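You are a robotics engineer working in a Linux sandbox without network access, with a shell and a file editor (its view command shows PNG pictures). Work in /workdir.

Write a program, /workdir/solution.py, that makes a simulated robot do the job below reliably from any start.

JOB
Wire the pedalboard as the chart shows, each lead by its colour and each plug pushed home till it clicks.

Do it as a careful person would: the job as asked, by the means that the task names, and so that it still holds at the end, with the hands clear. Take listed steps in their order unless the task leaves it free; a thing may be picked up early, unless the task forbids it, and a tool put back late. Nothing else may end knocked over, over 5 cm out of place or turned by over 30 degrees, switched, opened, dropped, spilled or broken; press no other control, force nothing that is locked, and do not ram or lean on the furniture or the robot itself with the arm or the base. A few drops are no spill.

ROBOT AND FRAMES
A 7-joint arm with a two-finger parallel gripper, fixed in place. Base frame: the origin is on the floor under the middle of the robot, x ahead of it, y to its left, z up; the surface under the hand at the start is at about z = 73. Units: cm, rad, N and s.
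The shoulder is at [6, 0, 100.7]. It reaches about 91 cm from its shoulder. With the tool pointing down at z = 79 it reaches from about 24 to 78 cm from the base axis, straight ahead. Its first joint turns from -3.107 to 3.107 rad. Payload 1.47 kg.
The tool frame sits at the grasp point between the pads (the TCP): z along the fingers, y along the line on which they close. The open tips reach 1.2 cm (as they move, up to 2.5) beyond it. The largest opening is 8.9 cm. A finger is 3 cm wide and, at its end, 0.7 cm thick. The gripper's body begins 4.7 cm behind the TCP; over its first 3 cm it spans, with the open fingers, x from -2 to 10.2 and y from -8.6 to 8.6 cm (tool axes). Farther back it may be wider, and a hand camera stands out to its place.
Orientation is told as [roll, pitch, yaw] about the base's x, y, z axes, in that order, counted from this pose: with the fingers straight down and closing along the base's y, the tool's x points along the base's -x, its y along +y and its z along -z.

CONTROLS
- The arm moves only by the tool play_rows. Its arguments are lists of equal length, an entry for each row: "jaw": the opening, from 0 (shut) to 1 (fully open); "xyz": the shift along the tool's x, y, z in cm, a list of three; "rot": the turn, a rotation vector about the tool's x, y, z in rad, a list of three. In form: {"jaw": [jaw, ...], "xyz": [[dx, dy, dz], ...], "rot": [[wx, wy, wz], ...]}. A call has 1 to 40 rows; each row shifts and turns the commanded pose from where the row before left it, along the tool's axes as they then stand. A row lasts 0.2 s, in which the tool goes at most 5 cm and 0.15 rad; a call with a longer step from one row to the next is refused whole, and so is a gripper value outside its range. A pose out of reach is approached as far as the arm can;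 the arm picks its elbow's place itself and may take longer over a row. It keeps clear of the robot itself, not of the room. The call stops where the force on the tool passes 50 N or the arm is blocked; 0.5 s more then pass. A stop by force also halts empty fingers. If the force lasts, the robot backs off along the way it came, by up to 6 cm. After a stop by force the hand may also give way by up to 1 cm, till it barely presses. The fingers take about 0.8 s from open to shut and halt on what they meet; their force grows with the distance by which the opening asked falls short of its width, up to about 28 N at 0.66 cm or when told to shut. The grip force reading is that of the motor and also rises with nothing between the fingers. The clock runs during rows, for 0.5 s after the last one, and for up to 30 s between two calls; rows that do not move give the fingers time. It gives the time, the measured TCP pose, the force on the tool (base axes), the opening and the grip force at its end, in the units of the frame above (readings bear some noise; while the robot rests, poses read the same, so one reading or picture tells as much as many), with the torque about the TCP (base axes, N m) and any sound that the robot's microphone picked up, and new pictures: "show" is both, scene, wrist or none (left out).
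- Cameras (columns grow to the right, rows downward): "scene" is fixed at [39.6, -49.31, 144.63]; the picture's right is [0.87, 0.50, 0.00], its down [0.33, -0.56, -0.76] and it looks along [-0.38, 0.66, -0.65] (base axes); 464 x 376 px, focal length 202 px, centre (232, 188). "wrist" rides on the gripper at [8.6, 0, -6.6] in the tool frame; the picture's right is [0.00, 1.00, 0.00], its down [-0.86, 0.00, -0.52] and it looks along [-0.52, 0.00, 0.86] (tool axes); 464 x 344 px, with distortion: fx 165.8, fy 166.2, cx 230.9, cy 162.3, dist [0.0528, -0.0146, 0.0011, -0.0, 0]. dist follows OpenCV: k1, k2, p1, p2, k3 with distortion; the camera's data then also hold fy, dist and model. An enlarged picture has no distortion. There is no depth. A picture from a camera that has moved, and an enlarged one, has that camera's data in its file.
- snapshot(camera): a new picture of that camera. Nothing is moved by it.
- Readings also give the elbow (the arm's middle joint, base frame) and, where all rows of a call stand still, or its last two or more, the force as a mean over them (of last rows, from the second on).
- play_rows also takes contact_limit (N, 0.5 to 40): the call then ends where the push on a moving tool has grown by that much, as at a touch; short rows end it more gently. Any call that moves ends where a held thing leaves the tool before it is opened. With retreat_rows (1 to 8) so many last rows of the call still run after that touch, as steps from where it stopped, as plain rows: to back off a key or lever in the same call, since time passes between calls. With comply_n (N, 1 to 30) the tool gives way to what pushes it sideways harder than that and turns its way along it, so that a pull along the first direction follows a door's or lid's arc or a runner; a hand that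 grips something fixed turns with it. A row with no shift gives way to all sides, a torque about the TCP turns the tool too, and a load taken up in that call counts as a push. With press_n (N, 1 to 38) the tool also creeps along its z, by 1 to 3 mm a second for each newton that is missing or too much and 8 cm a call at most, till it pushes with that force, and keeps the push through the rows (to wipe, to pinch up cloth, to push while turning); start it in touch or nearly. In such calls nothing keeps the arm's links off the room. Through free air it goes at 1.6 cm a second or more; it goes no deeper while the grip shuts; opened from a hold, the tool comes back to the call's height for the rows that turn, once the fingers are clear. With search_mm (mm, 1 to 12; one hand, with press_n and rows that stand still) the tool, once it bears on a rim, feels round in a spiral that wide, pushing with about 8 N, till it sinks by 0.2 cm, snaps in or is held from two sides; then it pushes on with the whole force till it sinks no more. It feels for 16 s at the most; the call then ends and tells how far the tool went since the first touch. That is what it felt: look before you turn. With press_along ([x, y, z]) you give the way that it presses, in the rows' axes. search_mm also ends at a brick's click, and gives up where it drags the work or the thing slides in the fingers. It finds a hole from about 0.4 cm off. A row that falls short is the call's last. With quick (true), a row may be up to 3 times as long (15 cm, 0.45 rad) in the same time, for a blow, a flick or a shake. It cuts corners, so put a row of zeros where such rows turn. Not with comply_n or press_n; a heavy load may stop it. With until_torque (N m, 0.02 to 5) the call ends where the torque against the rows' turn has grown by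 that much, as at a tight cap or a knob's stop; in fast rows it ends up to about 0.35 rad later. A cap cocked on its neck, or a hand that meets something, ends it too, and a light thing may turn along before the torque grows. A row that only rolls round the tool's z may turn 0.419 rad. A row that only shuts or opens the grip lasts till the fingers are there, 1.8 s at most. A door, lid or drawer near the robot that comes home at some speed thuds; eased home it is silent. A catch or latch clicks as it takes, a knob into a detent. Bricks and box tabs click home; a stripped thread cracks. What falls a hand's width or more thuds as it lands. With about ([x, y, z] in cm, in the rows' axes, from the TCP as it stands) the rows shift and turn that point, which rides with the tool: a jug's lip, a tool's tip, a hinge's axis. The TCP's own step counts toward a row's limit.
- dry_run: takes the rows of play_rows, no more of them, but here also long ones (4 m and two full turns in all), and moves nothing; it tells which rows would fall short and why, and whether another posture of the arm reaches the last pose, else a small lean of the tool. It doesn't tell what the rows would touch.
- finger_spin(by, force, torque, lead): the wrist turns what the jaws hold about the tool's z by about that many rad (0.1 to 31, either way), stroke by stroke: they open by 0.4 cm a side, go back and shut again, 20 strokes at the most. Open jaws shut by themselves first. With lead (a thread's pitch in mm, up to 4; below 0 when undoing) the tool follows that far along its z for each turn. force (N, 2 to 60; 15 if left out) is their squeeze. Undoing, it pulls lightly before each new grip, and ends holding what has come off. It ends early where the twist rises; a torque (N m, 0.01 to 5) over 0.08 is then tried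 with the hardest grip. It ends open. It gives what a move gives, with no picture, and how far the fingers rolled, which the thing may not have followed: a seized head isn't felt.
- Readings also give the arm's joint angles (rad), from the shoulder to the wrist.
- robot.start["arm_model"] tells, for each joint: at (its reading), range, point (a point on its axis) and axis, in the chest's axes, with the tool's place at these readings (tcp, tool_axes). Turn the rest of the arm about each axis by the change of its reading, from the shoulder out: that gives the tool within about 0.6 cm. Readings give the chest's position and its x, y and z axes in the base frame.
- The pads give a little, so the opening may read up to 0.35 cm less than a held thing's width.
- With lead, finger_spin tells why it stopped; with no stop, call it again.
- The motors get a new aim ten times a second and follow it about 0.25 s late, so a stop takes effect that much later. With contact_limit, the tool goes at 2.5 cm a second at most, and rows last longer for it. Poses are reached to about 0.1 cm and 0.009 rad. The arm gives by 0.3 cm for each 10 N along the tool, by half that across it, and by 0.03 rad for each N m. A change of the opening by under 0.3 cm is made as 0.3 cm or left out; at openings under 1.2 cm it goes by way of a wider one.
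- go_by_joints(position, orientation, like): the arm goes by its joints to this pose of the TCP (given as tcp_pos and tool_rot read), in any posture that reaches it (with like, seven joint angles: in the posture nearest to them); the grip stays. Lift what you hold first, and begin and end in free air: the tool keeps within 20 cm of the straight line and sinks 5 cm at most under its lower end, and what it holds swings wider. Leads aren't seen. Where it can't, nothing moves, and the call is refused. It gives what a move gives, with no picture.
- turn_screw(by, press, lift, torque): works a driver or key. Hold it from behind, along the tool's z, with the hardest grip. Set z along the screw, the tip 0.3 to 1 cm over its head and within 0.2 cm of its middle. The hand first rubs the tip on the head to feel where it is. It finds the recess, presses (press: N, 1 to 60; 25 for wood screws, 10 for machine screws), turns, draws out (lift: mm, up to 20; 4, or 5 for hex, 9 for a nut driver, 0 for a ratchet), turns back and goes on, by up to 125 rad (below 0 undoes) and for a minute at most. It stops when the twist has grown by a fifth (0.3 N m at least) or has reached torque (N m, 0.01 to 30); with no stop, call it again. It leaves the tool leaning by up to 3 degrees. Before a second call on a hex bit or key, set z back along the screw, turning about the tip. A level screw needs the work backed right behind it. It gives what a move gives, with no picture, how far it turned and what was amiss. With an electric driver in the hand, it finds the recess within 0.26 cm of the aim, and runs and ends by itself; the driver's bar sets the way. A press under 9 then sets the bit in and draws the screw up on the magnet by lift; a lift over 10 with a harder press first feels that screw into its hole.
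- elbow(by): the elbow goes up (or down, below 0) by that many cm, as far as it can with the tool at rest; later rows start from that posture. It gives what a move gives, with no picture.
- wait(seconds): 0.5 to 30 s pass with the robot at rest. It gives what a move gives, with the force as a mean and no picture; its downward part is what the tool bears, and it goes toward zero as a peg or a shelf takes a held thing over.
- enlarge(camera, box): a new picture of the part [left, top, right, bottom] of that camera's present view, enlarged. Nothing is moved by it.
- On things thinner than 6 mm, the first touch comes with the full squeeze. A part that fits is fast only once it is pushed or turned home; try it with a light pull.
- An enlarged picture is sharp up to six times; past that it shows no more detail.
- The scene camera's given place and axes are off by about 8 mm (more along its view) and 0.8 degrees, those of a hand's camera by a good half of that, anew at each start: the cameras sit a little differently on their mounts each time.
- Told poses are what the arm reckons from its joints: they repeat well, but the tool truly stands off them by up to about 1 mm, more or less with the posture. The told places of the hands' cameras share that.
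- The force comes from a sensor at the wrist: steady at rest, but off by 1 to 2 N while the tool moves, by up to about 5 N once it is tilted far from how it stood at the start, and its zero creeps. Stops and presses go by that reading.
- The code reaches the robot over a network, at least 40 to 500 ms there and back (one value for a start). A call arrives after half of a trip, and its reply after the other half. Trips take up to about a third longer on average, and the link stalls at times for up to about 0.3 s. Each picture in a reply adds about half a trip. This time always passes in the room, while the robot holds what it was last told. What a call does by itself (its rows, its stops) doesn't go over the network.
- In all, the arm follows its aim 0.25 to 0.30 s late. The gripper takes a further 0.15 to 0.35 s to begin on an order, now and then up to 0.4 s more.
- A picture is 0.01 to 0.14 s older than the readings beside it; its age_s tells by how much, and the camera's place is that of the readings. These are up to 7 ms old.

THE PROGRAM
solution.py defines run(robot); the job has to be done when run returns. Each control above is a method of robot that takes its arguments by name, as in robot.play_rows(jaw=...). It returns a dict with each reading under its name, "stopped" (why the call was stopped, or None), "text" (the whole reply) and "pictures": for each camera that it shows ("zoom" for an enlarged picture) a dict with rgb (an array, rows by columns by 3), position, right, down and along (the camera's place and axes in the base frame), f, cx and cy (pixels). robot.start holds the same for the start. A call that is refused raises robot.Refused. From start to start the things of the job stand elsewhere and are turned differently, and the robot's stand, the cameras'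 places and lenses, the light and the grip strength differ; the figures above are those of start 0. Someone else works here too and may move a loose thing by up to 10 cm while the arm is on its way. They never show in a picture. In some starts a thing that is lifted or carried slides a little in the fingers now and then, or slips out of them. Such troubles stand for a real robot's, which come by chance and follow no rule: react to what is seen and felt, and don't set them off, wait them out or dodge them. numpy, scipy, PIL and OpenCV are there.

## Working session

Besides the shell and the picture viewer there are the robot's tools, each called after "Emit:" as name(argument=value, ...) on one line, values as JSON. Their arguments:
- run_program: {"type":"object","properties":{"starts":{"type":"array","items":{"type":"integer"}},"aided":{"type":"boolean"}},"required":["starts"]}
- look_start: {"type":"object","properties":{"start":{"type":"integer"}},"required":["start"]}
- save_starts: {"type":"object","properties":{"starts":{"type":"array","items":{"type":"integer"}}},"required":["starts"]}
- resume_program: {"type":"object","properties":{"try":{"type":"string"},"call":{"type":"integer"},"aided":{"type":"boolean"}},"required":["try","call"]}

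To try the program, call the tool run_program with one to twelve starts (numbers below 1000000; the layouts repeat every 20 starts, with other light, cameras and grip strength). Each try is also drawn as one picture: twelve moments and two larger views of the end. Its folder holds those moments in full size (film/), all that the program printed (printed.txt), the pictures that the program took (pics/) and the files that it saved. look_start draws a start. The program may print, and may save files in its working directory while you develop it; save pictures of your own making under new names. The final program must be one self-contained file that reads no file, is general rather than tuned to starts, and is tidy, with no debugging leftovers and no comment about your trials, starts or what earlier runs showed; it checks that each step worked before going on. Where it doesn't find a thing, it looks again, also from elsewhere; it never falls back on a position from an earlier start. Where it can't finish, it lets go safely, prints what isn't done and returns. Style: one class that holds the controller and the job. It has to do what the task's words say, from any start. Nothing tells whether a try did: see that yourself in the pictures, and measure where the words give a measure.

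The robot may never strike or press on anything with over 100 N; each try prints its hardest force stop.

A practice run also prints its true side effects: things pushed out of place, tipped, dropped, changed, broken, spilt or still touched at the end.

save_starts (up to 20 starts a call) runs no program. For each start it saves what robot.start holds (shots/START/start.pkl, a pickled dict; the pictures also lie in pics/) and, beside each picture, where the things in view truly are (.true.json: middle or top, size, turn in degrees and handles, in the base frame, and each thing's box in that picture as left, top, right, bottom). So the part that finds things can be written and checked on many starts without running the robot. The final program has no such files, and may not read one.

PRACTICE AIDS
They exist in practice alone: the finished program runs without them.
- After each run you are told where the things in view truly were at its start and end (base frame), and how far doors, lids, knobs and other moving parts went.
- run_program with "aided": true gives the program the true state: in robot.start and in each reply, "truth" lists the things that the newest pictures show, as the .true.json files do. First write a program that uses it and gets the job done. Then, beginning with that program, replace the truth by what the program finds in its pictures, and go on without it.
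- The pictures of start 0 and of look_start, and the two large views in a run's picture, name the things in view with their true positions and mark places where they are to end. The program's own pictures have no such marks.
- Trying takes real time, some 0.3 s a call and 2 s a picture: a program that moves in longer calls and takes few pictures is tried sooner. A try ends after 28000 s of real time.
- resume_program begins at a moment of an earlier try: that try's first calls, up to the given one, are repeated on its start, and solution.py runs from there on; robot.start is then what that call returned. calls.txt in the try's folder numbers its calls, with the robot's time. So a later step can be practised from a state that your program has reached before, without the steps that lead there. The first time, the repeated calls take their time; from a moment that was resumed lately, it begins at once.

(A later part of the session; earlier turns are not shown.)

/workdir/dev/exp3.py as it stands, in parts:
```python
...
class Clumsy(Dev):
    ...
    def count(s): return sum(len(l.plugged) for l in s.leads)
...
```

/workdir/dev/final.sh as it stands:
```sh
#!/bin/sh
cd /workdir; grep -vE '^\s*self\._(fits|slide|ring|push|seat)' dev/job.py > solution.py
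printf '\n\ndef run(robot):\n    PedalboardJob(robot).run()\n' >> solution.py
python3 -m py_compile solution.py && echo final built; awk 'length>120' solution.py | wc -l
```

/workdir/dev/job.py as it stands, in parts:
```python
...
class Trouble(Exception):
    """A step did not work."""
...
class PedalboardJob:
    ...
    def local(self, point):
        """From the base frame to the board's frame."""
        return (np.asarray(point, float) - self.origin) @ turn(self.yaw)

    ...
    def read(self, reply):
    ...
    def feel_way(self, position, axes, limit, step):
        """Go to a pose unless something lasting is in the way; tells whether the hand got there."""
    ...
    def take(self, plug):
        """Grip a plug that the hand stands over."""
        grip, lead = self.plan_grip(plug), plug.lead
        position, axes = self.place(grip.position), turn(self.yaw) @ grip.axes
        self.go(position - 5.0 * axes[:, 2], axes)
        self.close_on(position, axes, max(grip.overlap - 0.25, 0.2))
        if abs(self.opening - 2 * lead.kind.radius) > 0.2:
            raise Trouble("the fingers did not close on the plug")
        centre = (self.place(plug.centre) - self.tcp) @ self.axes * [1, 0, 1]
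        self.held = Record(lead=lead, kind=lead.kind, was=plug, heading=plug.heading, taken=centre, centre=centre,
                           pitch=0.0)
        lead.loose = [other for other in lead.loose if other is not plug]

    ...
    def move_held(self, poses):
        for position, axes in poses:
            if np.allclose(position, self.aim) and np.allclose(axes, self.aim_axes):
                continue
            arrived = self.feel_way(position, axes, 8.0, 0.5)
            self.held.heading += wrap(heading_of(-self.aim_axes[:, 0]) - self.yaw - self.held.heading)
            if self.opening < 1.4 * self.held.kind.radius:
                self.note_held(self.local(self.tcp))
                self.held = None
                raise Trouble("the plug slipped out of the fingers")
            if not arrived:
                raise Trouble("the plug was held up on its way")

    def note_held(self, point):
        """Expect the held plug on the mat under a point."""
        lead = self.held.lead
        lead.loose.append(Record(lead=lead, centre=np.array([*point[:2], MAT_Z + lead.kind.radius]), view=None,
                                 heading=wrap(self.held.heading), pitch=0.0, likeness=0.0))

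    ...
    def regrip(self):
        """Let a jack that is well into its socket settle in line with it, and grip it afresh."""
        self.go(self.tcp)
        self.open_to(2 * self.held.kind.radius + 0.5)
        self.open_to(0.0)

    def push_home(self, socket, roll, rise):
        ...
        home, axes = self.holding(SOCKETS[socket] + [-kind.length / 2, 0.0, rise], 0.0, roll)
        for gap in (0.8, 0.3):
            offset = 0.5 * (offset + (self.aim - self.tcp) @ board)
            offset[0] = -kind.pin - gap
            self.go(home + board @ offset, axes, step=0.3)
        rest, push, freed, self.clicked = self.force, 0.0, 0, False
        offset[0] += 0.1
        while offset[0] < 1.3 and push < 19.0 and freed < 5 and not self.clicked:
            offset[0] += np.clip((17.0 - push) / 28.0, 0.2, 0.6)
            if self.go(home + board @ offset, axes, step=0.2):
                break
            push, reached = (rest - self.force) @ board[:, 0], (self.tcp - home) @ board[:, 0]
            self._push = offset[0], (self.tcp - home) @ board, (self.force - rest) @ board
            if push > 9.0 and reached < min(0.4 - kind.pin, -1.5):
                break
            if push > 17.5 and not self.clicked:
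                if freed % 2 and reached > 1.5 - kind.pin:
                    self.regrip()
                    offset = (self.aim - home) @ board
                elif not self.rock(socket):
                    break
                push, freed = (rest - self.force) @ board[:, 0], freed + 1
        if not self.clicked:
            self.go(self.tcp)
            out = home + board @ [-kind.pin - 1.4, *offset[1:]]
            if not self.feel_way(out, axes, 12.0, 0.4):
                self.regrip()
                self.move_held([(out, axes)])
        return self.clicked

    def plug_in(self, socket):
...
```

Emit:
run_program(starts=[112,113,114,115,116,117,118,119,120,121,122,123])

```text
start 112: the program ran to its end; ended at 695 s after 355 calls; force stops 0; side effects: none; picture: runs/020_start112/film.png
truly, at the start (base frame, cm): red patch lead middle [16.4, 65.1, 74.3]; red jack plug middle [23.1, 55.7, 74.7], turned 118.0 degrees; red jack plug middle [25.8, 58.3, 74.7], turned 134.0 degrees; blue patch lead middle [57.7, 23.8, 74.3]; blue jack plug middle [49.3, 29.5, 74.7], turned 127.0 degrees; blue jack plug middle [52.0, 32.2, 74.7], turned 169.0 degrees; yellow power lead middle [9.0, 61.1, 74.2]; yellow power plug middle [14.2, 53.3, 74.5], turned 140.0 degrees; yellow power plug middle [16.9, 55.9, 74.5], turned 141.0 degrees; white power lead middle [33.0, 37.2, 74.2]; white power plug middle [25.0, 42.5, 74.5], turned 129.0 degrees; white power plug middle [27.7, 45.2, 74.5], turned 134.0 degrees; purple power lead middle [53.2, 17.0, 74.2]; purple power plug middle [44.1, 23.4, 74.5], turned 135.0 degrees; purple power plug middle [46.8, 26.1, 74.5], turned 135.0 degrees; pedalboard middle [47.1, 54.2, 78.4], turned -45.0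 degrees
truly, at the end (base frame, cm): red patch lead middle [32.1, 46.3, 77.2]; red jack plug middle [33.0, 58.3, 78.8], turned -11.0 degrees; red jack plug middle [43.7, 47.6, 78.8], turned -45.0 degrees; blue patch lead middle [42.3, 36.1, 77.4]; blue jack plug middle [51.2, 40.0, 78.8], turned -139.0 degrees; blue jack plug middle [48.0, 43.3, 78.8], turned -45.0 degrees; yellow power lead middle [27.5, 51.4, 77.3]; yellow power plug middle [30.4, 60.0, 78.8], turned -1.0 degrees; yellow power plug middle [35.8, 54.6, 78.8], turned -45.0 degrees; white power lead middle [38.4, 43.5, 77.2]; white power plug middle [37.9, 52.5, 78.8], turned -64.0 degrees; white power plug middle [45.4, 45.0, 78.8], turned -5.0 degrees; purple power lead middle [40.5, 38.1, 77.4]; purple power plug middle [52.9, 37.5, 78.8], turned -142.0 degrees; purple power plug middle [40.1, 50.4, 78.8], turned -45.0 degrees; pedalboard middle [47.1, 54.2, 78.4], turned -45.0 degrees
Done: all plugs have clicked home. ['white lead: the plug slipped out of the finge'] retries 0 rocks 0 regrips 0

start 113: the program ran to its end; ended at 621 s after 324 calls; force stops 0; side effects: none; picture: runs/020_start113/film.png
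truly, at the start (base frame, cm): red patch lead middle [16.4, 72.2, 74.3]; red jack plug middle [23.1, 62.7, 74.7], turned 118.0 degrees; red jack plug middle [25.8, 65.4, 74.7], turned 134.0 degrees; blue patch lead middle [57.7, 30.9, 74.3]; blue jack plug middle [49.3, 36.6, 74.7], turned 127.0 degrees; blue jack plug middle [52.0, 39.2, 74.7], turned 169.0 degrees; yellow power lead middle [9.0, 68.1, 74.2]; yellow power plug middle [14.2, 60.3, 74.5], turned 140.0 degrees; yellow power plug middle [16.9, 63.0, 74.5], turned 141.0 degrees; white power lead middle [33.0, 44.3, 74.2]; white power plug middle [25.0, 49.6, 74.5], turned 129.0 degrees; white power plug middle [27.7, 52.2, 74.5], turned 134.0 degrees; purple power lead middle [53.2, 24.1, 74.2]; purple power plug middle [44.1, 30.5, 74.5], turned 135.0 degrees; purple power plug middle [46.8, 33.1, 74.5], turned 135.0 degrees
truly, at the end (base frame, cm): red patch lead middle [32.1, 53.4, 77.0]; red jack plug middle [33.0, 65.4, 78.8], turned 73.0 degrees; red jack plug middle [43.7, 54.7, 78.8], turned -45.0 degrees; blue patch lead middle [42.3, 43.2, 77.3]; blue jack plug middle [51.2, 47.2, 78.8], turned -71.0 degrees; blue jack plug middle [48.0, 50.4, 78.8], turned -45.0 degrees; yellow power lead middle [27.5, 58.5, 77.1]; yellow power plug middle [30.4, 67.1, 78.8], turned -8.0 degrees; yellow power plug middle [35.8, 61.7, 78.8], turned -46.0 degrees; white power lead middle [39.2, 50.8, 76.4]; white power plug middle [37.9, 59.6, 78.8], turned -86.0 degrees; white power plug middle [45.4, 52.1, 78.8], turned -45.0 degrees; purple power lead middle [40.5, 45.2, 77.3]; purple power plug middle [52.9, 44.6, 78.8], turned -75.0 degrees; purple power plug middle [40.1, 57.5, 78.8], turned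 -45.0 degrees; pedalboard middle [47.1, 61.3, 78.4], turned -45.0 degrees
Done: all plugs have clicked home. [] retries 0 rocks 0 regrips 0

start 114: the program ran to its end; ended at 760 s after 331 calls; force stops 0; side effects: none; picture: runs/020_start114/film.png
truly, at the start (base frame, cm): red patch lead middle [47.6, 39.5, 74.3]; red jack plug middle [45.7, 28.0, 74.7], turned 73.0 degrees; red jack plug middle [49.5, 28.0, 74.7], turned 89.0 degrees; blue patch lead middle [47.6, -19.0, 74.3]; blue jack plug middle [45.7, -9.0, 74.7], turned 82.0 degrees; blue jack plug middle [49.5, -9.0, 74.7], turned 124.0 degrees; yellow power lead middle [39.6, 41.8, 74.2]; yellow power plug middle [37.7, 32.6, 74.5], turned 95.0 degrees; yellow power plug middle [41.5, 32.6, 74.5], turned 96.0 degrees; white power lead middle [39.6, 8.0, 74.2]; white power plug middle [37.7, 17.4, 74.5], turned 84.0 degrees; white power plug middle [41.5, 17.4, 74.5], turned 89.0 degrees; purple power lead middle [39.6, -20.5, 74.2]; purple power plug middle [37.7, -9.6, 74.5], turned 90.0 degrees; purple power plug middle [41.5, -9.6, 74.5], turned 90.0 degrees; pedalboard middle [61.6, 10.0, 78.4], turned -90.0 degrees
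truly, at the end (base frame, cm): red patch lead middle [45.5, 15.0, 77.1]; red jack plug middle [54.6, 22.9, 78.8], turned 42.0 degrees; red jack plug middle [54.6, 7.7, 78.8], turned -90.0 degrees; blue patch lead middle [45.5, 0.6, 77.4]; blue jack plug middle [54.6, -2.9, 78.8], turned -142.0 degrees; blue jack plug middle [54.6, 1.7, 78.8], turned -90.0 degrees; yellow power lead middle [45.8, 21.8, 77.2]; yellow power plug middle [54.0, 25.9, 78.8], turned 132.0 degrees; yellow power plug middle [54.0, 18.3, 78.8], turned -91.0 degrees; white power lead middle [48.6, 8.2, 76.4]; white power plug middle [54.0, 15.3, 78.8], turned 157.0 degrees; white power plug middle [54.0, 4.7, 78.8], turned -90.0 degrees; purple power lead middle [45.6, 3.3, 77.4]; purple power plug middle [54.0, -5.9, 78.8], turned -160.0 degrees; purple power plug middle [54.0, 12.3, 78.8], turned -89.0 degrees; pedalboard middle [61.7, 10.0, 78.4], turned -90.0 degrees
Done: all plugs have clicked home. [] retries 0 rocks 0 regrips 0

start 115: the program ran to its end; ended at 616 s after 329 calls; force stops 0; side effects: none; picture: runs/020_start115/film.png
truly, at the start (base frame, cm): red patch lead middle [12.8, 61.6, 74.3]; red jack plug middle [19.6, 52.1, 74.7], turned 118.0 degrees; red jack plug middle [22.3, 54.8, 74.7], turned 134.0 degrees; blue patch lead middle [54.2, 20.2, 74.3]; blue jack plug middle [45.8, 25.9, 74.7], turned 127.0 degrees; blue jack plug middle [48.4, 28.6, 74.7], turned 169.0 degrees; white power lead middle [29.4, 33.7, 74.2]; white power plug middle [21.4, 38.9, 74.5], turned 129.0 degrees; white power plug middle [24.1, 41.6, 74.5], turned 134.0 degrees; purple power lead middle [49.6, 13.5, 74.2]; purple power plug middle [40.5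, 19.9, 74.5], turned 135.0 degrees; purple power plug middle [43.2, 22.5, 74.5], turned 135.0 degrees; pedalboard middle [43.6, 50.6, 78.4], turned -45.0 degrees; grey job board middle [43.6, 50.7, 73.5], turned -45.0 degrees; wiring chart middle [55.2, 62.3, 87.3], turned -45.0 degrees
truly, at the end (base frame, cm): red patch lead middle [28.6, 42.7, 77.2]; red jack plug middle [29.5, 54.8, 78.8], turned 93.0 degrees; red jack plug middle [40.2, 44.0, 78.8], turned -45.0 degrees; blue patch lead middle [38.8, 32.4, 77.4]; blue jack plug middle [47.7, 36.5, 78.8], turned 157.0 degrees; blue jack plug middle [44.5, 39.7, 78.8], turned -45.0 degrees; yellow power lead middle [24.0, 47.8, 77.3]; yellow power plug middle [26.9, 56.4, 78.8], turned 50.0 degrees; yellow power plug middle [32.3, 51.1, 78.8], turned -45.0 degrees; white power lead middle [35.0, 40.1, 77.2]; white power plug middle [34.4, 49.0, 78.8], turned -128.0 degrees; white power plug middle [41.9, 41.5, 78.8], turned -10.0 degrees; purple power lead middle [37.0, 34.6, 77.4]; purple power plug middle [49.4, 34.0, 78.8], turned 173.0 degrees; purple power plug middle [36.5, 46.8, 78.8], turned -44.0 degrees; pedalboard middle [43.6, 50.7, 78.4], turned -45.0 degrees
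Done: all plugs have clicked home. [] retries 0 rocks 0 regrips 0

start 116: the program ran to its end; ended at 576 s after 328 calls; force stops 0; side effects: none; picture: runs/020_start116/film.png
truly, at the start (base frame, cm): red patch lead middle [12.8, 54.5, 74.3]; red jack plug middle [19.6, 45.0, 74.7], turned 118.0 degrees; red jack plug middle [22.3, 47.7, 74.7], turned 134.0 degrees; blue patch lead middle [54.2, 13.2, 74.3]; blue jack plug middle [45.8, 18.9, 74.7], turned 127.0 degrees; blue jack plug middle [48.4, 21.6, 74.7], turned 169.0 degrees; yellow power lead middle [5.5, 50.4, 74.2]; yellow power plug middle [13.3, 45.3, 74.5], turned 141.0 degrees; white power lead middle [29.4, 26.6, 74.2]; white power plug middle [24.1, 34.6, 74.5], turned 134.0 degrees; purple power lead middle [49.6, 6.4, 74.2]; purple power plug middle [40.5, 12.8, 74.5], turned 135.0 degrees; purple power plug middle [43.2, 15.5, 74.5], turned 135.0 degrees
truly, at the end (base frame, cm): red patch lead middle [28.5, 35.6, 77.1]; red jack plug middle [29.5, 47.7, 78.8], turned 8.0 degrees; red jack plug middle [40.1, 36.9, 78.8], turned -45.0 degrees; blue patch lead middle [39.2, 25.0, 77.1]; blue jack plug middle [47.7, 29.5, 78.8], turned -155.0 degrees; blue jack plug middle [44.5, 32.7, 78.8], turned -45.0 degrees; yellow power lead middle [24.0, 40.7, 77.3]; yellow power plug middle [26.9, 49.4, 78.8], turned 124.0 degrees; yellow power plug middle [32.3, 44.0, 78.8], turned -46.0 degrees; white power lead middle [35.2, 32.8, 77.1]; white power plug middle [34.4, 41.9, 78.8], turned -82.0 degrees; white power plug middle [41.9, 34.4, 78.8], turned -39.0 degrees; purple power lead middle [37.0, 27.4, 77.7]; purple power plug middle [49.4, 26.9, 78.8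], turned -87.0 degrees; purple power plug middle [36.5, 39.8, 78.8], turned -45.0 degrees; pedalboard middle [43.6, 43.6, 78.4], turned -45.0 degrees
Done: all plugs have clicked home. [] retries 0 rocks 0 regrips 0

start 117: the program ran to its end; ended at 679 s after 330 calls; force stops 0; side effects: none; picture: runs/020_start117/film.png
truly, at the start (base frame, cm): red patch lead middle [19.9, 61.6, 74.3]; red jack plug middle [26.7, 52.1, 74.7], turned 118.0 degrees; red jack plug middle [29.3, 54.8, 74.7], turned 134.0 degrees; blue patch lead middle [61.3, 20.2, 74.3]; blue jack plug middle [52.8, 25.9, 74.7], turned 127.0 degrees; blue jack plug middle [55.5, 28.6, 74.7], turned 169.0 degrees; yellow power lead middle [12.6, 57.5, 74.2]; yellow power plug middle [17.7, 49.7, 74.5], turned 140.0 degrees; white power lead middle [36.5, 33.7, 74.2]; white power plug middle [28.5, 38.9, 74.5], turned 129.0 degrees; white power plug middle [31.2, 41.6, 74.5], turned 134.0 degrees; purple power lead middle [56.7, 13.5, 74.2]; purple power plug middle [47.6, 19.9, 74.5], turned 135.0 degrees; purple power plug middle [50.3, 22.5, 74.5], turned 135.0 degrees; pedalboard middle [50.6, 50.6, 78.4], turned -45.0 degrees; grey job board middle [50.7, 50.7, 73.5], turned -45.0 degrees
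truly, at the end (base frame, cm): red patch lead middle [35.7, 42.8, 77.0]; red jack plug middle [36.6, 54.8, 78.8], turned 9.0 degrees; red jack plug middle [47.3, 44.1, 78.8], turned -45.0 degrees; blue patch lead middle [45.8, 32.7, 77.4]; blue jack plug middle [54.8, 36.6, 78.8], turned -104.0 degrees; blue jack plug middle [51.6, 39.8, 78.8], turned -45.0 degrees; yellow power lead middle [31.2, 47.8, 77.2]; yellow power plug middle [34.0, 56.5, 78.8], turned -14.0 degrees; yellow power plug middle [39.4, 51.1, 78.8], turned -45.0 degrees; white power lead middle [42.7, 40.2, 76.4]; white power plug middle [41.5, 49.0, 78.8], turned -115.0 degrees; white power plug middle [49.0, 41.5, 78.8], turned -45.0 degrees; purple power lead middle [44.1, 34.6, 77.3]; purple power plug middle [56.5, 34.0, 78.8], turned -124.0 degrees; purple power plug middle [43.6, 46.9, 78.8], turned -45.0 degrees; pedalboard middle [50.7, 50.7, 78.4], turned -45.0 degrees
Done: all plugs have clicked home. [] retries 0 rocks 0 regrips 0

start 118: the program ran to its end; ended at 606 s after 334 calls; force stops 0; side effects: none; picture: runs/020_start118/film.png
truly, at the start (base frame, cm): red patch lead middle [12.8, 54.5, 74.3]; red jack plug middle [19.6, 45.0, 74.7], turned 118.0 degrees; red jack plug middle [22.3, 47.7, 74.7], turned 134.0 degrees; blue patch lead middle [54.2, 13.2, 74.3]; blue jack plug middle [45.8, 18.9, 74.7], turned 127.0 degrees; blue jack plug middle [48.4, 21.6, 74.7], turned 169.0 degrees; yellow power lead middle [5.5, 50.4, 74.2]; yellow power plug middle [10.7, 42.7, 74.5], turned 140.0 degrees; yellow power plug middle [13.3, 45.3, 74.5], turned 141.0 degrees; white power lead middle [29.4, 26.6, 74.2]; white power plug middle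 [21.4, 31.9, 74.5], turned 129.0 degrees; white power plug middle [24.1, 34.6, 74.5], turned 134.0 degrees; purple power lead middle [49.6, 6.4, 74.2]; purple power plug middle [40.5, 12.8, 74.5], turned 135.0 degrees; purple power plug middle [43.2, 15.5, 74.5], turned 135.0 degrees; pedalboard middle [43.6, 43.6, 78.4], turned -45.0 degrees
truly, at the end (base frame, cm): red patch lead middle [28.6, 35.6, 77.1]; red jack plug middle [29.5, 47.7, 78.8], turned -28.0 degrees; red jack plug middle [40.2, 37.0, 78.8], turned -45.0 degrees; blue patch lead middle [38.8, 25.6, 77.4]; blue jack plug middle [47.7, 29.5, 78.8], turned -137.0 degrees; blue jack plug middle [44.5, 32.7, 78.8], turned -45.0 degrees; yellow power lead middle [24.0, 40.7, 77.2]; yellow power plug middle [26.9, 49.4, 78.8], turned 114.0 degrees; yellow power plug middle [32.3, 44.0, 78.8], turned -44.0 degrees; white power lead middle [35.5, 33.0, 76.5]; white power plug middle [34.4, 41.9, 78.8], turned -88.0 degrees; white power plug middle [41.9, 34.4, 78.8], turned -45.0 degrees; purple power lead middle [37.0, 27.5, 77.3]; purple power plug middle [49.4, 26.9, 78.8], turned 172.0 degrees; purple power plug middle [36.5, 39.8, 78.8], turned -45.0 degrees; pedalboard middle [43.6, 43.6, 78.4], turned -45.0 degrees
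Done: all plugs have clicked home. [] retries 0 rocks 0 regrips 0

start 119: the program ran to its end; ended at 601 s after 327 calls; force stops 0; side effects: none; picture: runs/020_start119/film.png
truly, at the start (base frame, cm): red patch lead middle [19.9, 61.6, 74.3]; red jack plug middle [26.7, 52.1, 74.7], turned 118.0 degrees; red jack plug middle [29.3, 54.8, 74.7], turned 134.0 degrees; blue patch lead middle [61.3, 20.2, 74.3]; blue jack plug middle [52.8, 25.9, 74.7], turned 127.0 degrees; blue jack plug middle [55.5, 28.6, 74.7], turned 169.0 degrees; yellow power lead middle [12.6, 57.5, 74.2]; yellow power plug middle [17.7, 49.7, 74.5], turned 140.0 degrees; yellow power plug middle [20.4, 52.4, 74.5], turned 141.0 degrees; white power lead middle [36.5, 33.7, 74.2]; white power plug middle [28.5, 38.9, 74.5], turned 129.0 degrees; white power plug middle [31.2, 41.6, 74.5], turned 134.0 degrees; purple power lead middle [56.7, 13.5, 74.2]; purple power plug middle [50.3, 22.5, 74.5], turned 135.0 degrees
truly, at the end (base frame, cm): red patch lead middle [35.7, 42.7, 77.1]; red jack plug middle [36.5, 54.8, 78.8], turned 32.0 degrees; red jack plug middle [47.3, 44.0, 78.8], turned -45.0 degrees; blue patch lead middle [45.9, 32.4, 77.3]; blue jack plug middle [54.7, 36.5, 78.8], turned -124.0 degrees; blue jack plug middle [51.5, 39.7, 78.8], turned -45.0 degrees; yellow power lead middle [31.1, 47.8, 77.2]; yellow power plug middle [34.0, 56.5, 78.8], turned 122.0 degrees; yellow power plug middle [39.3, 51.1, 78.8], turned -45.0 degrees; white power lead middle [42.2, 39.8, 76.9]; white power plug middle [41.5, 49.0, 78.8], turned -150.0 degrees; white power plug middle [48.9, 41.4, 78.8], turned -42.0 degrees; purple power lead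 middle [44.0, 34.6, 77.3]; purple power plug middle [56.4, 34.0, 78.8], turned -107.0 degrees; purple power plug middle [43.6, 46.8, 78.8], turned -45.0 degrees; pedalboard middle [50.7, 50.7, 78.4], turned -45.0 degrees
Done: all plugs have clicked home. [] retries 0 rocks 0 regrips 0

start 120: the program ran to its end; ended at 601 s after 329 calls; force stops 0; side effects: none; picture: runs/020_start120/film.png
truly, at the start (base frame, cm): red patch lead middle [20.8, 53.2, 74.3]; red jack plug middle [27.6, 43.8, 74.7], turned 125.0 degrees; red jack plug middle [30.3, 46.4, 74.7], turned 134.0 degrees; blue patch lead middle [62.3, 12.0, 74.3]; blue jack plug middle [53.8, 17.7, 74.7], turned 134.0 degrees; blue jack plug middle [56.5, 20.4, 74.7], turned 153.0 degrees; yellow power lead middle [13.5, 49.1, 74.2]; yellow power plug middle [18.7, 41.3, 74.5], turned 143.0 degrees; yellow power plug middle [21.3, 44.0, 74.5], turned 139.0 degrees; white power lead middle [37.5, 25.3, 74.2]; white power plug middle [29.5, 30.6, 74.5], turned 132.0 degrees; white power plug middle [32.2, 33.3, 74.5], turned 132.0 degrees; purple power lead middle [57.8, 5.2, 74.2]; purple power plug middle [48.6, 11.6, 74.5], turned 130.0 degrees; purple power plug middle [51.3, 14.3, 74.5], turned 139.0 degrees
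truly, at the end (base frame, cm): red patch lead middle [36.6, 34.4, 77.0]; red jack plug middle [37.5, 46.4, 78.8], turned 93.0 degrees; red jack plug middle [48.1, 35.7, 78.8], turned -45.0 degrees; blue patch lead middle [46.8, 24.4, 77.4]; blue jack plug middle [55.8, 28.3, 78.8], turned -78.0 degrees; blue jack plug middle [52.5, 31.5, 78.8], turned -44.0 degrees; yellow power lead middle [32.0, 39.5, 77.2]; yellow power plug middle [34.9, 48.1, 78.8], turned -13.0 degrees; yellow power plug middle [40.3, 42.8, 78.8], turned -44.0 degrees; white power lead middle [43.6, 31.8, 76.4]; white power plug middle [42.4, 40.7, 78.8], turned -104.0 degrees; white power plug middle [49.9, 33.2, 78.8], turned -44.0 degrees; purple power lead middle [45.1, 26.3, 77.3]; purple power plug middle [57.4, 25.7, 78.8], turned 162.0 degrees; purple power plug middle [44.5, 38.5, 78.8], turned -45.0 degrees; pedalboard middle [51.6, 42.4, 78.4], turned -45.0 degrees
Done: all plugs have clicked home. [] retries 0 rocks 0 regrips 0

start 121: the program ran to its end; ended at 664 s after 331 calls; force stops 0; side effects: none; picture: runs/020_start121/film.png
truly, at the start (base frame, cm): blue patch lead middle [50.7, 23.8, 74.3]; blue jack plug middle [42.2, 29.5, 74.7], turned 127.0 degrees; blue jack plug middle [44.9, 32.2, 74.7], turned 169.0 degrees; white power lead middle [25.9, 37.2, 74.2]; purple power lead middle [46.1, 17.0, 74.2]; purple power plug middle [37.0, 23.4, 74.5], turned 135.0 degrees; purple power plug middle [39.7, 26.1, 74.5], turned 135.0 degrees; pedalboard middle [40.0, 54.2, 78.4], turned -45.0 degrees; grey job board middle [40.1, 54.2, 73.5], turned -45.0 degrees; wiring chart middle [51.7, 65.8, 87.3], turned -45.0 degrees
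truly, at the end (base frame, cm): red patch lead middle [25.1, 46.3, 77.1]; red jack plug middle [25.9, 58.3, 78.8], turned 54.0 degrees; red jack plug middle [36.6, 47.6, 78.8], turned -45.0 degrees; blue patch lead middle [35.3, 36.1, 77.4]; blue jack plug middle [44.1, 40.1, 78.8], turned -71.0 degrees; blue jack plug middle [40.9, 43.4, 78.8], turned -45.0 degrees; yellow power lead middle [20.5, 51.4, 77.2]; yellow power plug middle [23.4, 60.0, 78.8], turned -24.0 degrees; yellow power plug middle [28.7, 54.6, 78.8], turned -42.0 degrees; white power lead middle [31.8, 43.5, 76.7]; white power plug middle [30.9, 52.5, 78.8], turned -47.0 degrees; white power plug middle [38.3, 45.1, 78.8], turned -45.0 degrees; purple power lead middle [33.4, 38.2, 77.3]; purple power plug middle [45.8, 37.6, 78.8], turned -107.0 degrees; purple power plug middle [33.0, 50.4, 78.8], turned -45.0 degrees; pedalboard middle [40.1, 54.3, 78.4], turned -45.0 degrees
Done: all plugs have clicked home. [] retries 0 rocks 0 regrips 0

start 122: the program ran to its end; ended at 696 s after 330 calls; force stops 0; side effects: none; picture: runs/020_start122/film.png
truly, at the start (base frame, cm): red patch lead middle [10.4, 56.7, 74.3]; red jack plug middle [17.3, 47.3, 74.7], turned 126.0 degrees; red jack plug middle [19.9, 50.0, 74.7], turned 135.0 degrees; blue patch lead middle [52.2, 15.7, 74.3]; blue jack plug middle [43.7, 21.4, 74.7], turned 134.0 degrees; blue jack plug middle [46.3, 24.1, 74.7], turned 153.0 degrees; yellow power lead middle [3.1, 52.5, 74.2]; white power lead middle [27.3, 28.9, 74.2]; white power plug middle [19.3, 34.1, 74.5], turned 132.0 degrees; white power plug middle [21.9, 36.8, 74.5], turned 132.0 degrees; purple power lead middle [47.7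, 8.9, 74.2]; purple power plug middle [38.5, 15.2, 74.5], turned 131.0 degrees; purple power plug middle [41.2, 17.9, 74.5], turned 139.0 degrees; pedalboard middle [41.3, 46.0, 78.4], turned -44.0 degrees; grey job board middle [41.3, 46.0, 73.5], turned -44.0 degrees; wiring chart middle [52.8, 57.8, 87.3], turned -44.0 degrees
truly, at the end (base frame, cm): red patch lead middle [26.4, 37.9, 77.2]; red jack plug middle [27.1, 49.9, 78.8], turned -7.0 degrees; red jack plug middle [38.0, 39.4, 78.8], turned -45.0 degrees; blue patch lead middle [36.7, 27.8, 77.4]; blue jack plug middle [45.5, 32.0, 78.8], turned -174.0 degrees; blue jack plug middle [42.3, 35.2, 78.8], turned -44.0 degrees; yellow power lead middle [21.7, 43.0, 77.3]; yellow power plug middle [24.6, 51.7, 78.8], turned 101.0 degrees; yellow power plug middle [30.0, 46.4, 78.8], turned -45.0 degrees; white power lead middle [32.9, 35.5, 77.2]; white power plug middle [32.1, 44.3, 78.8], turned -91.0 degrees; white power plug middle [39.7, 36.9, 78.8], turned -32.0 degrees; purple power lead middle [34.8, 29.9, 77.4]; purple power plug middle [47.2, 29.4, 78.8], turned -128.0 degrees; purple power plug middle [34.3, 42.2, 78.8], turned -42.0 degrees; pedalboard middle [41.3, 46.1, 78.4], turned -44.0 degrees
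Done: all plugs have clicked home. [] retries 0 rocks 1 regrips 0

start 123: the program ran to its end; ended at 690 s after 329 calls; force stops 0; side effects: none; picture: runs/020_start123/film.png
truly, at the start (base frame, cm): red patch lead middle [8.1, 66.3, 74.3]; red jack plug middle [15.0, 56.8, 74.7], turned 125.0 degrees; red jack plug middle [17.6, 59.5, 74.7], turned 134.0 degrees; blue patch lead middle [49.8, 25.2, 74.3]; blue jack plug middle [41.3, 30.8, 74.7], turned 134.0 degrees; blue jack plug middle [44.0, 33.5, 74.7], turned 153.0 degrees; yellow power lead middle [0.9, 62.2, 74.2]; yellow power plug middle [6.1, 54.4, 74.5], turned 143.0 degrees; yellow power plug middle [8.7, 57.1, 74.5], turned 139.0 degrees; white power lead middle [24.9, 38.4, 74.2]; white power plug middle [16.9, 43.7, 74.5], turned 132.0 degrees; white power plug middle [19.6, 46.4, 74.5], turned 132.0 degrees; purple power lead middle [45.2, 18.4, 74.2]; purple power plug middle [36.1, 24.7, 74.5], turned 130.0 degrees; purple power plug middle [38.8, 27.4, 74.5], turned 139.0 degrees; pedalboard middle [39.0, 55.5, 78.4], turned -45.0 degrees
truly, at the end (base frame, cm): red patch lead middle [24.1, 47.5, 77.1]; red jack plug middle [24.8, 59.6, 78.8], turned 26.0 degrees; red jack plug middle [35.6, 48.9, 78.8], turned -45.0 degrees; blue patch lead middle [34.3, 37.5, 77.4]; blue jack plug middle [43.2, 41.5, 78.8], turned -137.0 degrees; blue jack plug middle [39.9, 44.7, 78.8], turned -45.0 degrees; yellow power lead middle [19.4, 52.6, 77.2]; yellow power plug middle [22.3, 61.2, 78.8], turned 157.0 degrees; yellow power plug middle [27.7, 55.9, 78.8], turned -45.0 degrees; white power lead middle [30.6, 44.7, 76.8]; white power plug middle [29.8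, 53.8, 78.8], turned -46.0 degrees; white power plug middle [37.3, 46.3, 78.8], turned -44.0 degrees; purple power lead middle [32.4, 39.4, 77.3]; purple power plug middle [44.9, 38.9, 78.8], turned -107.0 degrees; purple power plug middle [31.9, 51.7, 78.8], turned -44.0 degrees; pedalboard middle [39.0, 55.6, 78.4], turned -45.0 degrees
Done: all plugs have clicked home. [] retries 0 rocks 0 regrips 0
```

```bash
cd /workdir; grep -B3 -A9 'slipped' runs/020_start112/dev.txt | cut -c1-190; cat > dev/t28.py <<'EOF'
import glob,re,sys,numpy as np
np.set_printoptions(precision=2,suppress=True,linewidth=200)
F=[];T=[];R=[];P=[];S=[];SL=[]
num=lambda s:[float(x) for x in re.findall(r'-?\d+\.?\d*',s)]
for f in glob.glob(f'/workdir/runs/{sys.argv[1]}_*/dev.txt'):
    for l in open(f):
        b=l.split(']',1)[-1]
        if ' fit ' in l: n=num(b); F.append((n[3],n[6]))
        if ' take ' in l: n=num(b); T.append(n[:6])
        if ' ring ' in l: R.append(num(b)[:3])
        if ' push ' in l: P.append(num(b)[-1])
        if ' slide ' in l: SL.append(num(b)[:3])
        if ' seats ' in l: S+= [(float(a),float(c)) for a,c in re.findall(r':(-?[\d.]+)/(-?[\d.]+)',l)]
for n,a in (('fit flat,free',F),('take roll,gap,open,dxyz',T),('ring',R),('push',P),('slide',SL),('seat',S)):
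    print(n,len(a)); print(np.percentile(a,[0,2,50,98,100],axis=0).T)
EOF
python3 dev/t28.py 020
```

```text
[68 t=142] fit white [-12.17   8.65] h2.18 s0.90 | dz-0.01 p-0.03 s0.91 err -
[71 t=149]   take roll -0.06 gap 0.17 open 1.08 [-0.05  0.01  0.1 ] j7 1.288 q [1.1 0.4 0. ]
   [74] t=153.6 ['go', 'feel_way', 'move_held'] heard=None stopped=stopped in row 14: the held thing left the tool; the commanded pose is now the measured one
white lead: the plug slipped out of the fingers
[84 t=168] refound [-0.03  0.02  0.01] 0.0 calls 5
[92 t=190] survey y[-13.5  22.7]h-1.6 y[-17.3  22.7]h-1.6 r[-9.3 19.1]h-1.6 r[-5.5 19. ]h-1.6 w[-12.2  10.4]h2.1 p[-17.2 -19.7]h1.6 p[-13.5 -19.7]h1.6 b[ -5.5 -20.2]h1.6 b[ -9.3 -20.2]h1.6
[98 t=210] fit white [-12.14  10.5 ] h2.08 s0.90 | dz-0.04 p-0.05 s0.92 err -
[101 t=216]   take roll 0.0 gap 0.52 open 1.08 [-0.04 -0.02  0.08] j7 1.449 q [1.1 0.5 0. ]
[108 t=233]   carry 7 roll 0.0 dry 1 open 1.08 q [ 1.2 -0.4  3. ]
[109 t=233]   slide -0.17 up -0.6 aside -0.01 truth err -
[109 t=233]   ring 0.84 [ 0. -0.  0.]
[115 t=241]   push 7 True 0.0 0.31 [ 0.02 -0.05  0.02] [-8.56 -0.64  3.7 ] max 15.7
[125 t=268] fit red [-9.22 19.07] h-1.57 s0.89 | dz0.18 p-0.00 s0.93 err -
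fit flat,free 121
[[0.8  0.86 0.92 0.97 0.97]
 [0.88 0.9  0.94 0.98 0.99]]
take roll,gap,open,dxyz 121
[[-0.12 -0.1   0.    0.    0.  ]
 [ 0.08  0.12  1.25  1.87  1.87]
 [ 1.02  1.03  1.12  1.44  1.44]
 [-0.11 -0.06  0.    0.07  0.09]
 [-0.1  -0.06  0.    0.07  0.08]
 [-0.03 -0.02  0.05  0.13  0.16]]
ring 120
[[ 0.65  0.71  0.86  0.94  0.96]
 [-0.15 -0.14  0.01  0.11  0.14]
 [-0.07 -0.05 -0.    0.04  0.07]]
push 120
[10.7  13.44 15.5  18.36 19.1 ]
slide 120
[[-0.34 -0.28 -0.03  0.16  0.27]
 [-1.2  -0.8   0.    1.36  1.7 ]
 [-0.11 -0.1   0.03  0.14  0.14]]
seat 120
[[ 0.43  0.44  0.8   0.98  0.99]
 [-0.2  -0.16 -0.    0.1   0.1 ]]
```

View /workdir/runs/020_start112/film.png

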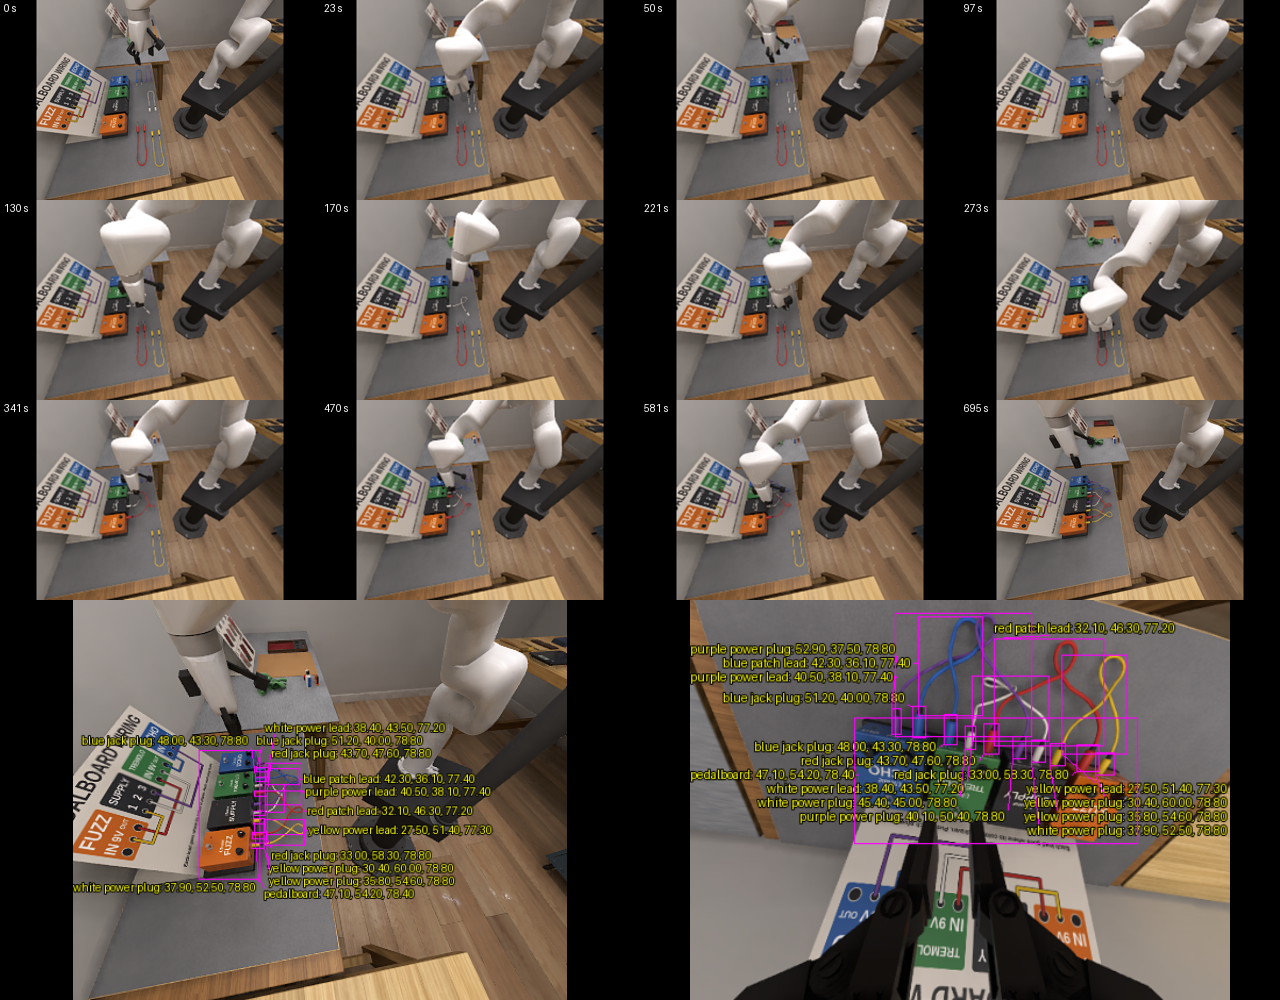

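```bash
cd /workdir/dev; cp job.py job_v7.py; cat > p4.py <<'EOF'
s=open('job.py').read()
def rep(a,b):
    global s
    assert s.count(a)==1,(s.count(a),a)
    s=s.replace(a,b)
rep('max(grip.overlap - 0.25, 0.2))','max(grip.overlap - 0.25, 0.23))')
rep('''            if self.opening < 1.4 * self.held.kind.radius:
                self.note_held(self.local(self.tcp))
                self.held = None
                raise Trouble("the plug slipped out of the fingers")
            if not arrived:
                raise Trouble("the plug was held up on its way")
''','''            self.check_grip()
            if not arrived:
                raise Trouble("the plug was held up on its way")

    def check_grip(self):
        if self.opening < 1.4 * self.held.kind.radius:
            self.note_held(self.local(self.tcp))
            self.held = None
            raise Trouble("the plug slipped out of the fingers")
''')
rep('''            offset[0] += np.clip((17.0 - push) / 28.0, 0.2, 0.6)
''','''            self.check_grip()
            offset[0] += np.clip((17.0 - push) / 28.0, 0.2, 0.6)
''')
rep('''            if not self.feel_way(out, axes, 12.0, 0.4):
                self.regrip()
                self.move_held([(out, axes)])
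''','''            if not self.feel_way(out, axes, 12.0, 0.4):
                self.regrip()
                self.move_held([(out, axes)])
            self.check_grip()
''')
open('job.py','w').write(s)
EOF
python3 p4.py; ./final.sh; cd ..; python3 -m pyflakes solution.py 2>&1 | head; wc -l solution.py; grep -nE 'self\._|open\(|pickle|truth|print\(' solution.py; sed -n '612,770p' solution.py
```

```text
final built
0
python3.13: No module named pyflakes
1085 solution.py
1019:                print(f"{lead.colour} lead: {trouble}")
1074:                print(f"Stopped: {trouble}.")
1076:            print("Not done: no lead is plugged in.")
1078:            print("Done: all plugs have clicked home.")
1081:                print(f"Not done: the {lead.colour} lead is not in socket {socket + 1} from the left.")
                elsewhere = [plug for plug in lead.loose if all(apart(plug, other) > 1.5 for other in seen)
                             and (np.abs(plug.centre - middle)[:2].max() > reach - 0.5
                                  or not self.in_full_view(view, plug.centre))]
                lead.loose = sorted(seen + elsewhere, key=lambda plug: -plug.likeness)[:len(lead.free)]

    def survey(self, eye_x=-16.0):
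        """Look over the whole mat for loose plugs."""
        for y in (-24.0, 0.0, 24.0) if self.local(self.tcp)[1] < 0 else (24.0, 0.0, -24.0):
            middle = np.array([-8.0, y, MAT_Z])
            self.note_plugs(self.look_down([eye_x, 0.85 * y, 21.0], middle, 17.0), middle, 17.0)

    # ------------------------------------------------------------------ taking a plug

    def obstacles(self, but=None):
        """Points of the board and the plugs that the hand has to miss, each with the room that it needs."""
        parts = [(BOARD_POINTS, np.full(len(BOARD_POINTS), 0.15))]
        for lead in self.leads:
            kind = lead.kind
            behind = np.arange(0.2, kind.length + kind.boot + kind.stiff, 0.4)
            radii = np.where(behind < kind.length - 0.3, kind.radius, STEM_RADIUS)
            parts += [(SOCKETS[socket] - behind[:, None] * [1, 0, 0], radii) for socket in lead.plugged]
            parts += [spine(plug) for plug in lead.loose if plug is not but]
        return [np.concatenate(column) for column in zip(*parts)]

    def plan_grip(self, plug):
        """The most upright grip on a plug that leaves the hand room, in the board's frame."""
        kind, (points, room), grips = plug.lead.kind, self.obstacles(but=plug), []
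        opening = 2 * kind.radius + 0.8
        for roll in (0.0, 0.06, -0.06, 0.12, -0.12, 0.17, -0.17, 0.22, -0.22):
            axes = turn(plug.heading, plug.pitch, roll) @ POINTING_DOWN
            off_mat = plug.centre[2] - MAT_Z - 1.5 * abs(np.sin(plug.pitch))
            overlap = min(off_mat - 0.1 - (kind.radius + 1.0) * abs(np.sin(roll)), kind.radius + 0.1)
            position = plug.centre - axes @ [kind.length / 2 - kind.setback, 0.0, FINGERTIPS - overlap]
            gap = np.min(gap_to_hand((points - position) @ axes, opening) - room)
            grips.append(Record(position=position, axes=axes, roll=roll, opening=opening, gap=gap, overlap=overlap,
                                cost=abs(roll) + 2 * max(0.1 - gap, 0)))
        return min(grips, key=lambda grip: grip.cost)

    def hover(self, position, heading, opening, socket, roll=0.0):
        """Stand at a point of the board's frame, with the wrist wound to suit a socket if there is a choice."""
        position = self.place(position)
        askew = heading - self.bearing(position)
        side = np.sign(askew) if abs(askew) > 0.2 else -1 if self.bearing(self.place(SOCKETS[socket])) > 0 else 1
        self.jaw = opening / FULL_OPENING
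        self.travel(position, heading, side, roll=roll)

    def find_again(self, plug):
        """Look for a plug near where it was last seen, from one side after another."""
        lead, side = plug.lead, -1.0 if plug.centre[1] > 20 else np.sign(plug.centre[1] or 1)
        for x, y in ((-5.0, 5.0), (-5.0, -5.0), (-8.0, 0.0), (0.0, 4.0)):
            view = self.look_down([plug.centre[0] + x, plug.centre[1] + side * y, 17.0], plug.centre, 9.0)
            self.note_plugs(view, plug.centre, 12.0)
            seen = [other for other in lead.loose if other.view is view]
            if seen:
                return min(seen, key=lambda other: apart(plug, other))
        raise Trouble("the plug is not where it was")

    def close_look(self, plug, socket):
        """Measure a plug's pose from its last view and from straight above, where the hand ends."""
        lead, first = plug.lead, plug.view
        vars(plug).update(vars(self.fit_plug(plug, [first], flat=True)))
        grip = self.plan_grip(plug)
        over = grip.position - (7.0 if grip.gap > -0.6 else 10.0) * grip.axes[:, 2]
        self.hover(over, plug.heading, grip.opening, socket, grip.roll)
        ray = self.local(self.camera(first)[0]) - plug.centre
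        raised = [Record(lead=lead, centre=plug.centre + rise * ray / ray[2], heading=plug.heading + veer, pitch=pitch)
                  for rise, veer, pitch in product(np.arange(0.0, 5.0, 0.2), (0.0, -0.5, 0.5), np.arange(-3, 4) * 0.35)]
        square = np.array([[x, y, 0.0] for x in (-3.0, 3.0) for y in (-3.0, 3.0)]) @ turn(plug.heading).T
        views = [first, self.paint(self.enlarge(self.place([*(plug.centre + square), raised[-1].centre])))]
        flat = self.fit_plug(plug, views, flat=True)
        free = self.fit_plug(max(raised, key=lambda other: self.plug_match(other, views)), views, flat=False)
        off_mat = free.centre[2] > flat.centre[2] + 0.5 or abs(free.pitch) > 0.14
        vars(plug).update(vars(free if off_mat and free.score > flat.score + 0.08 else flat))
        if plug.score < 0.4:
            raise Trouble("the plug is not clearly seen")

    def close_on(self, position, axes, leeway):
        """Lower the open fingers and close them, unless they stop so high that they would ride up on the plug."""
        self.feel_way(position, axes, 5.0, 0.4)
        short = (position - self.tcp) @ self.axes
        if np.abs(short[:2]).max() > 0.4 or short[2] > leeway:
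            raise Trouble("something is in the way of the fingers")
        self.open_to(0.0)

    def take(self, plug):
        """Grip a plug that the hand stands over."""
        grip, lead = self.plan_grip(plug), plug.lead
        position, axes = self.place(grip.position), turn(self.yaw) @ grip.axes
        self.go(position - 5.0 * axes[:, 2], axes)
        self.close_on(position, axes, max(grip.overlap - 0.25, 0.23))
        if abs(self.opening - 2 * lead.kind.radius) > 0.2:
            raise Trouble("the fingers did not close on the plug")
        centre = (self.place(plug.centre) - self.tcp) @ self.axes * [1, 0, 1]
        self.held = Record(lead=lead, kind=lead.kind, was=plug, heading=plug.heading, taken=centre, centre=centre,
                           pitch=0.0)
        lead.loose = [other for other in lead.loose if other is not plug]

    def plan_pinch(self, plug):
        """An upright grip on any part of a plug, askew if need be, that leaves the hand room and is not yet tried."""
        kind, (points, room), (own, radii), pinches = plug.lead.kind, self.obstacles(but=plug), spine(plug), []
        rear = -kind.length / 2
        stations = [(along, 2 * kind.radius) for along in (0.0, -0.6 * rear, 0.7 * rear)]
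        stations += [(rear - along, 2 * kind.cord) for along in np.arange(0.5, kind.boot + kind.stiff + 0.5, 1.2)]
        for (along, width), heading, edge, aside, opening in product(
                stations, np.arange(-1.5, 1.6, 0.25), (0.0, 1.1), (0.0, -0.5, 0.5, -1.0, 1.0), (2.2, 3.0, 3.8)):
            axes = turn(heading) @ POINTING_DOWN
            position = plug.centre + along * axis_of(plug) + axes @ [edge, aside, 0.0]
            position[2] = max(position[2] - 0.9, MAT_Z + 0.05) + FINGERTIPS
            if opening - width - 2 * abs(aside) < 0.6:
                continue
            gap = min(np.min(gap_to_hand((own - position) @ axes, opening) - radii),
                      np.min(gap_to_hand((points - position) @ axes, opening) - room),
                      np.min(gap_to_hand((points - position) @ axes, width) - room) + 0.25)
            tried = sum(np.linalg.norm(position - other.position) + abs(heading - other.heading) < 1.2
                        for other in plug.lead.pinches)
            cost = (10 * max(0.25 - gap, 0) + 1.5 * tried + abs(np.sin(heading - plug.heading)) - width
                    + 0.2 * (abs(along) + edge + abs(aside)))
            pinches.append(Record(position=position, heading=heading, opening=opening, gap=gap, cost=cost))
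        return min(pinches, key=lambda pinch: pinch.cost)

    def open_spot(self, plug):
        """A point of the mat near a plug, with room for the hand, where the plug's last view shows the fewest cords."""
        nearest = -8.0 + 4.5 * min(np.cos(plug.heading), 0.0)
        xs, ys = nearest + np.arange(-9.0, 3.0, 0.2), plug.centre[1] + np.arange(-9.0, 9.0, 0.2)
        grid = plane(UP * (MAT_Z + 1.0), [1, 0, 0], [0, 1, 0], xs, ys)
        cords = np.max([plug.view.maps[lead.colour] for lead in self.leads], 0)
        clutter = cv2.GaussianBlur(self.sample(plug.view, self.place(grid), cords), (0, 0), 9.0)
        distance = np.linalg.norm((grid - plug.centre)[..., :2], axis=-1)
        cost = clutter + 0.01 * distance + (distance < 3.5) + (xs > nearest) + (xs < nearest - 5.0)
        return grid[np.unravel_index(cost.argmin(), cost.shape)]

    def draw_out(self, plug, socket):
        """Pinch a plug that is hard to grip and drag it gently into the open, first away from the boxes."""
        pinch = self.plan_pinch(plug)
        plug.lead.pinches.append(pinch)
        if pinch.gap < -0.5:
            raise Trouble("there is no room to grip the plug")
        self.hover(pinch.position + 10.0 * UP, pinch.heading, pinch.opening, socket)
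        axes, (back, aside, _) = self.facing(pinch.heading), self.open_spot(plug) - plug.centre
        self.close_on(self.place(pinch.position), axes, 0.25)
        if self.opening > 0.1:
            for shift in ([min(back, 0.0), 0.0, 0.3], [back, aside, 0.3]):
                if not self.feel_way(self.place(pinch.position + shift), axes, 5.0, 0.4):
                    break
            self.feel_way([*self.aim[:2], self.origin[2] + MAT_Z + FINGERTIPS + 0.4], axes, 3.0, 0.4)
        self.release(pinch.opening)

    # ------------------------------------------------------------------ carrying a plug

    def holding(self, centre, heading=0.0, roll=0.0):
        """The hand's pose that puts the held plug, level, at a point of the board's frame."""
        axes = turn(self.yaw + heading, 0.0, roll) @ turn(0.0, -self.held.pitch) @ POINTING_DOWN
        return self.place(centre) - axes @ self.held.centre, axes

    def way_over(self, centre, heading, height, roll=0.0):
        """Poses that draw the held plug back from the boxes, lift it and bring it over a place, at a height."""
        held, (over, axes) = self.held, self.holding([*centre[:2], height], heading, roll)
        tip = self.local(self.aim + self.aim_axes @ (held.centre - [held.kind.length / 2 + held.kind.pin, 0, 0]))
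        raised = self.aim - self.aim_axes[:, 2] * (0.8 if tip[2] < -2 else 0.0)
```

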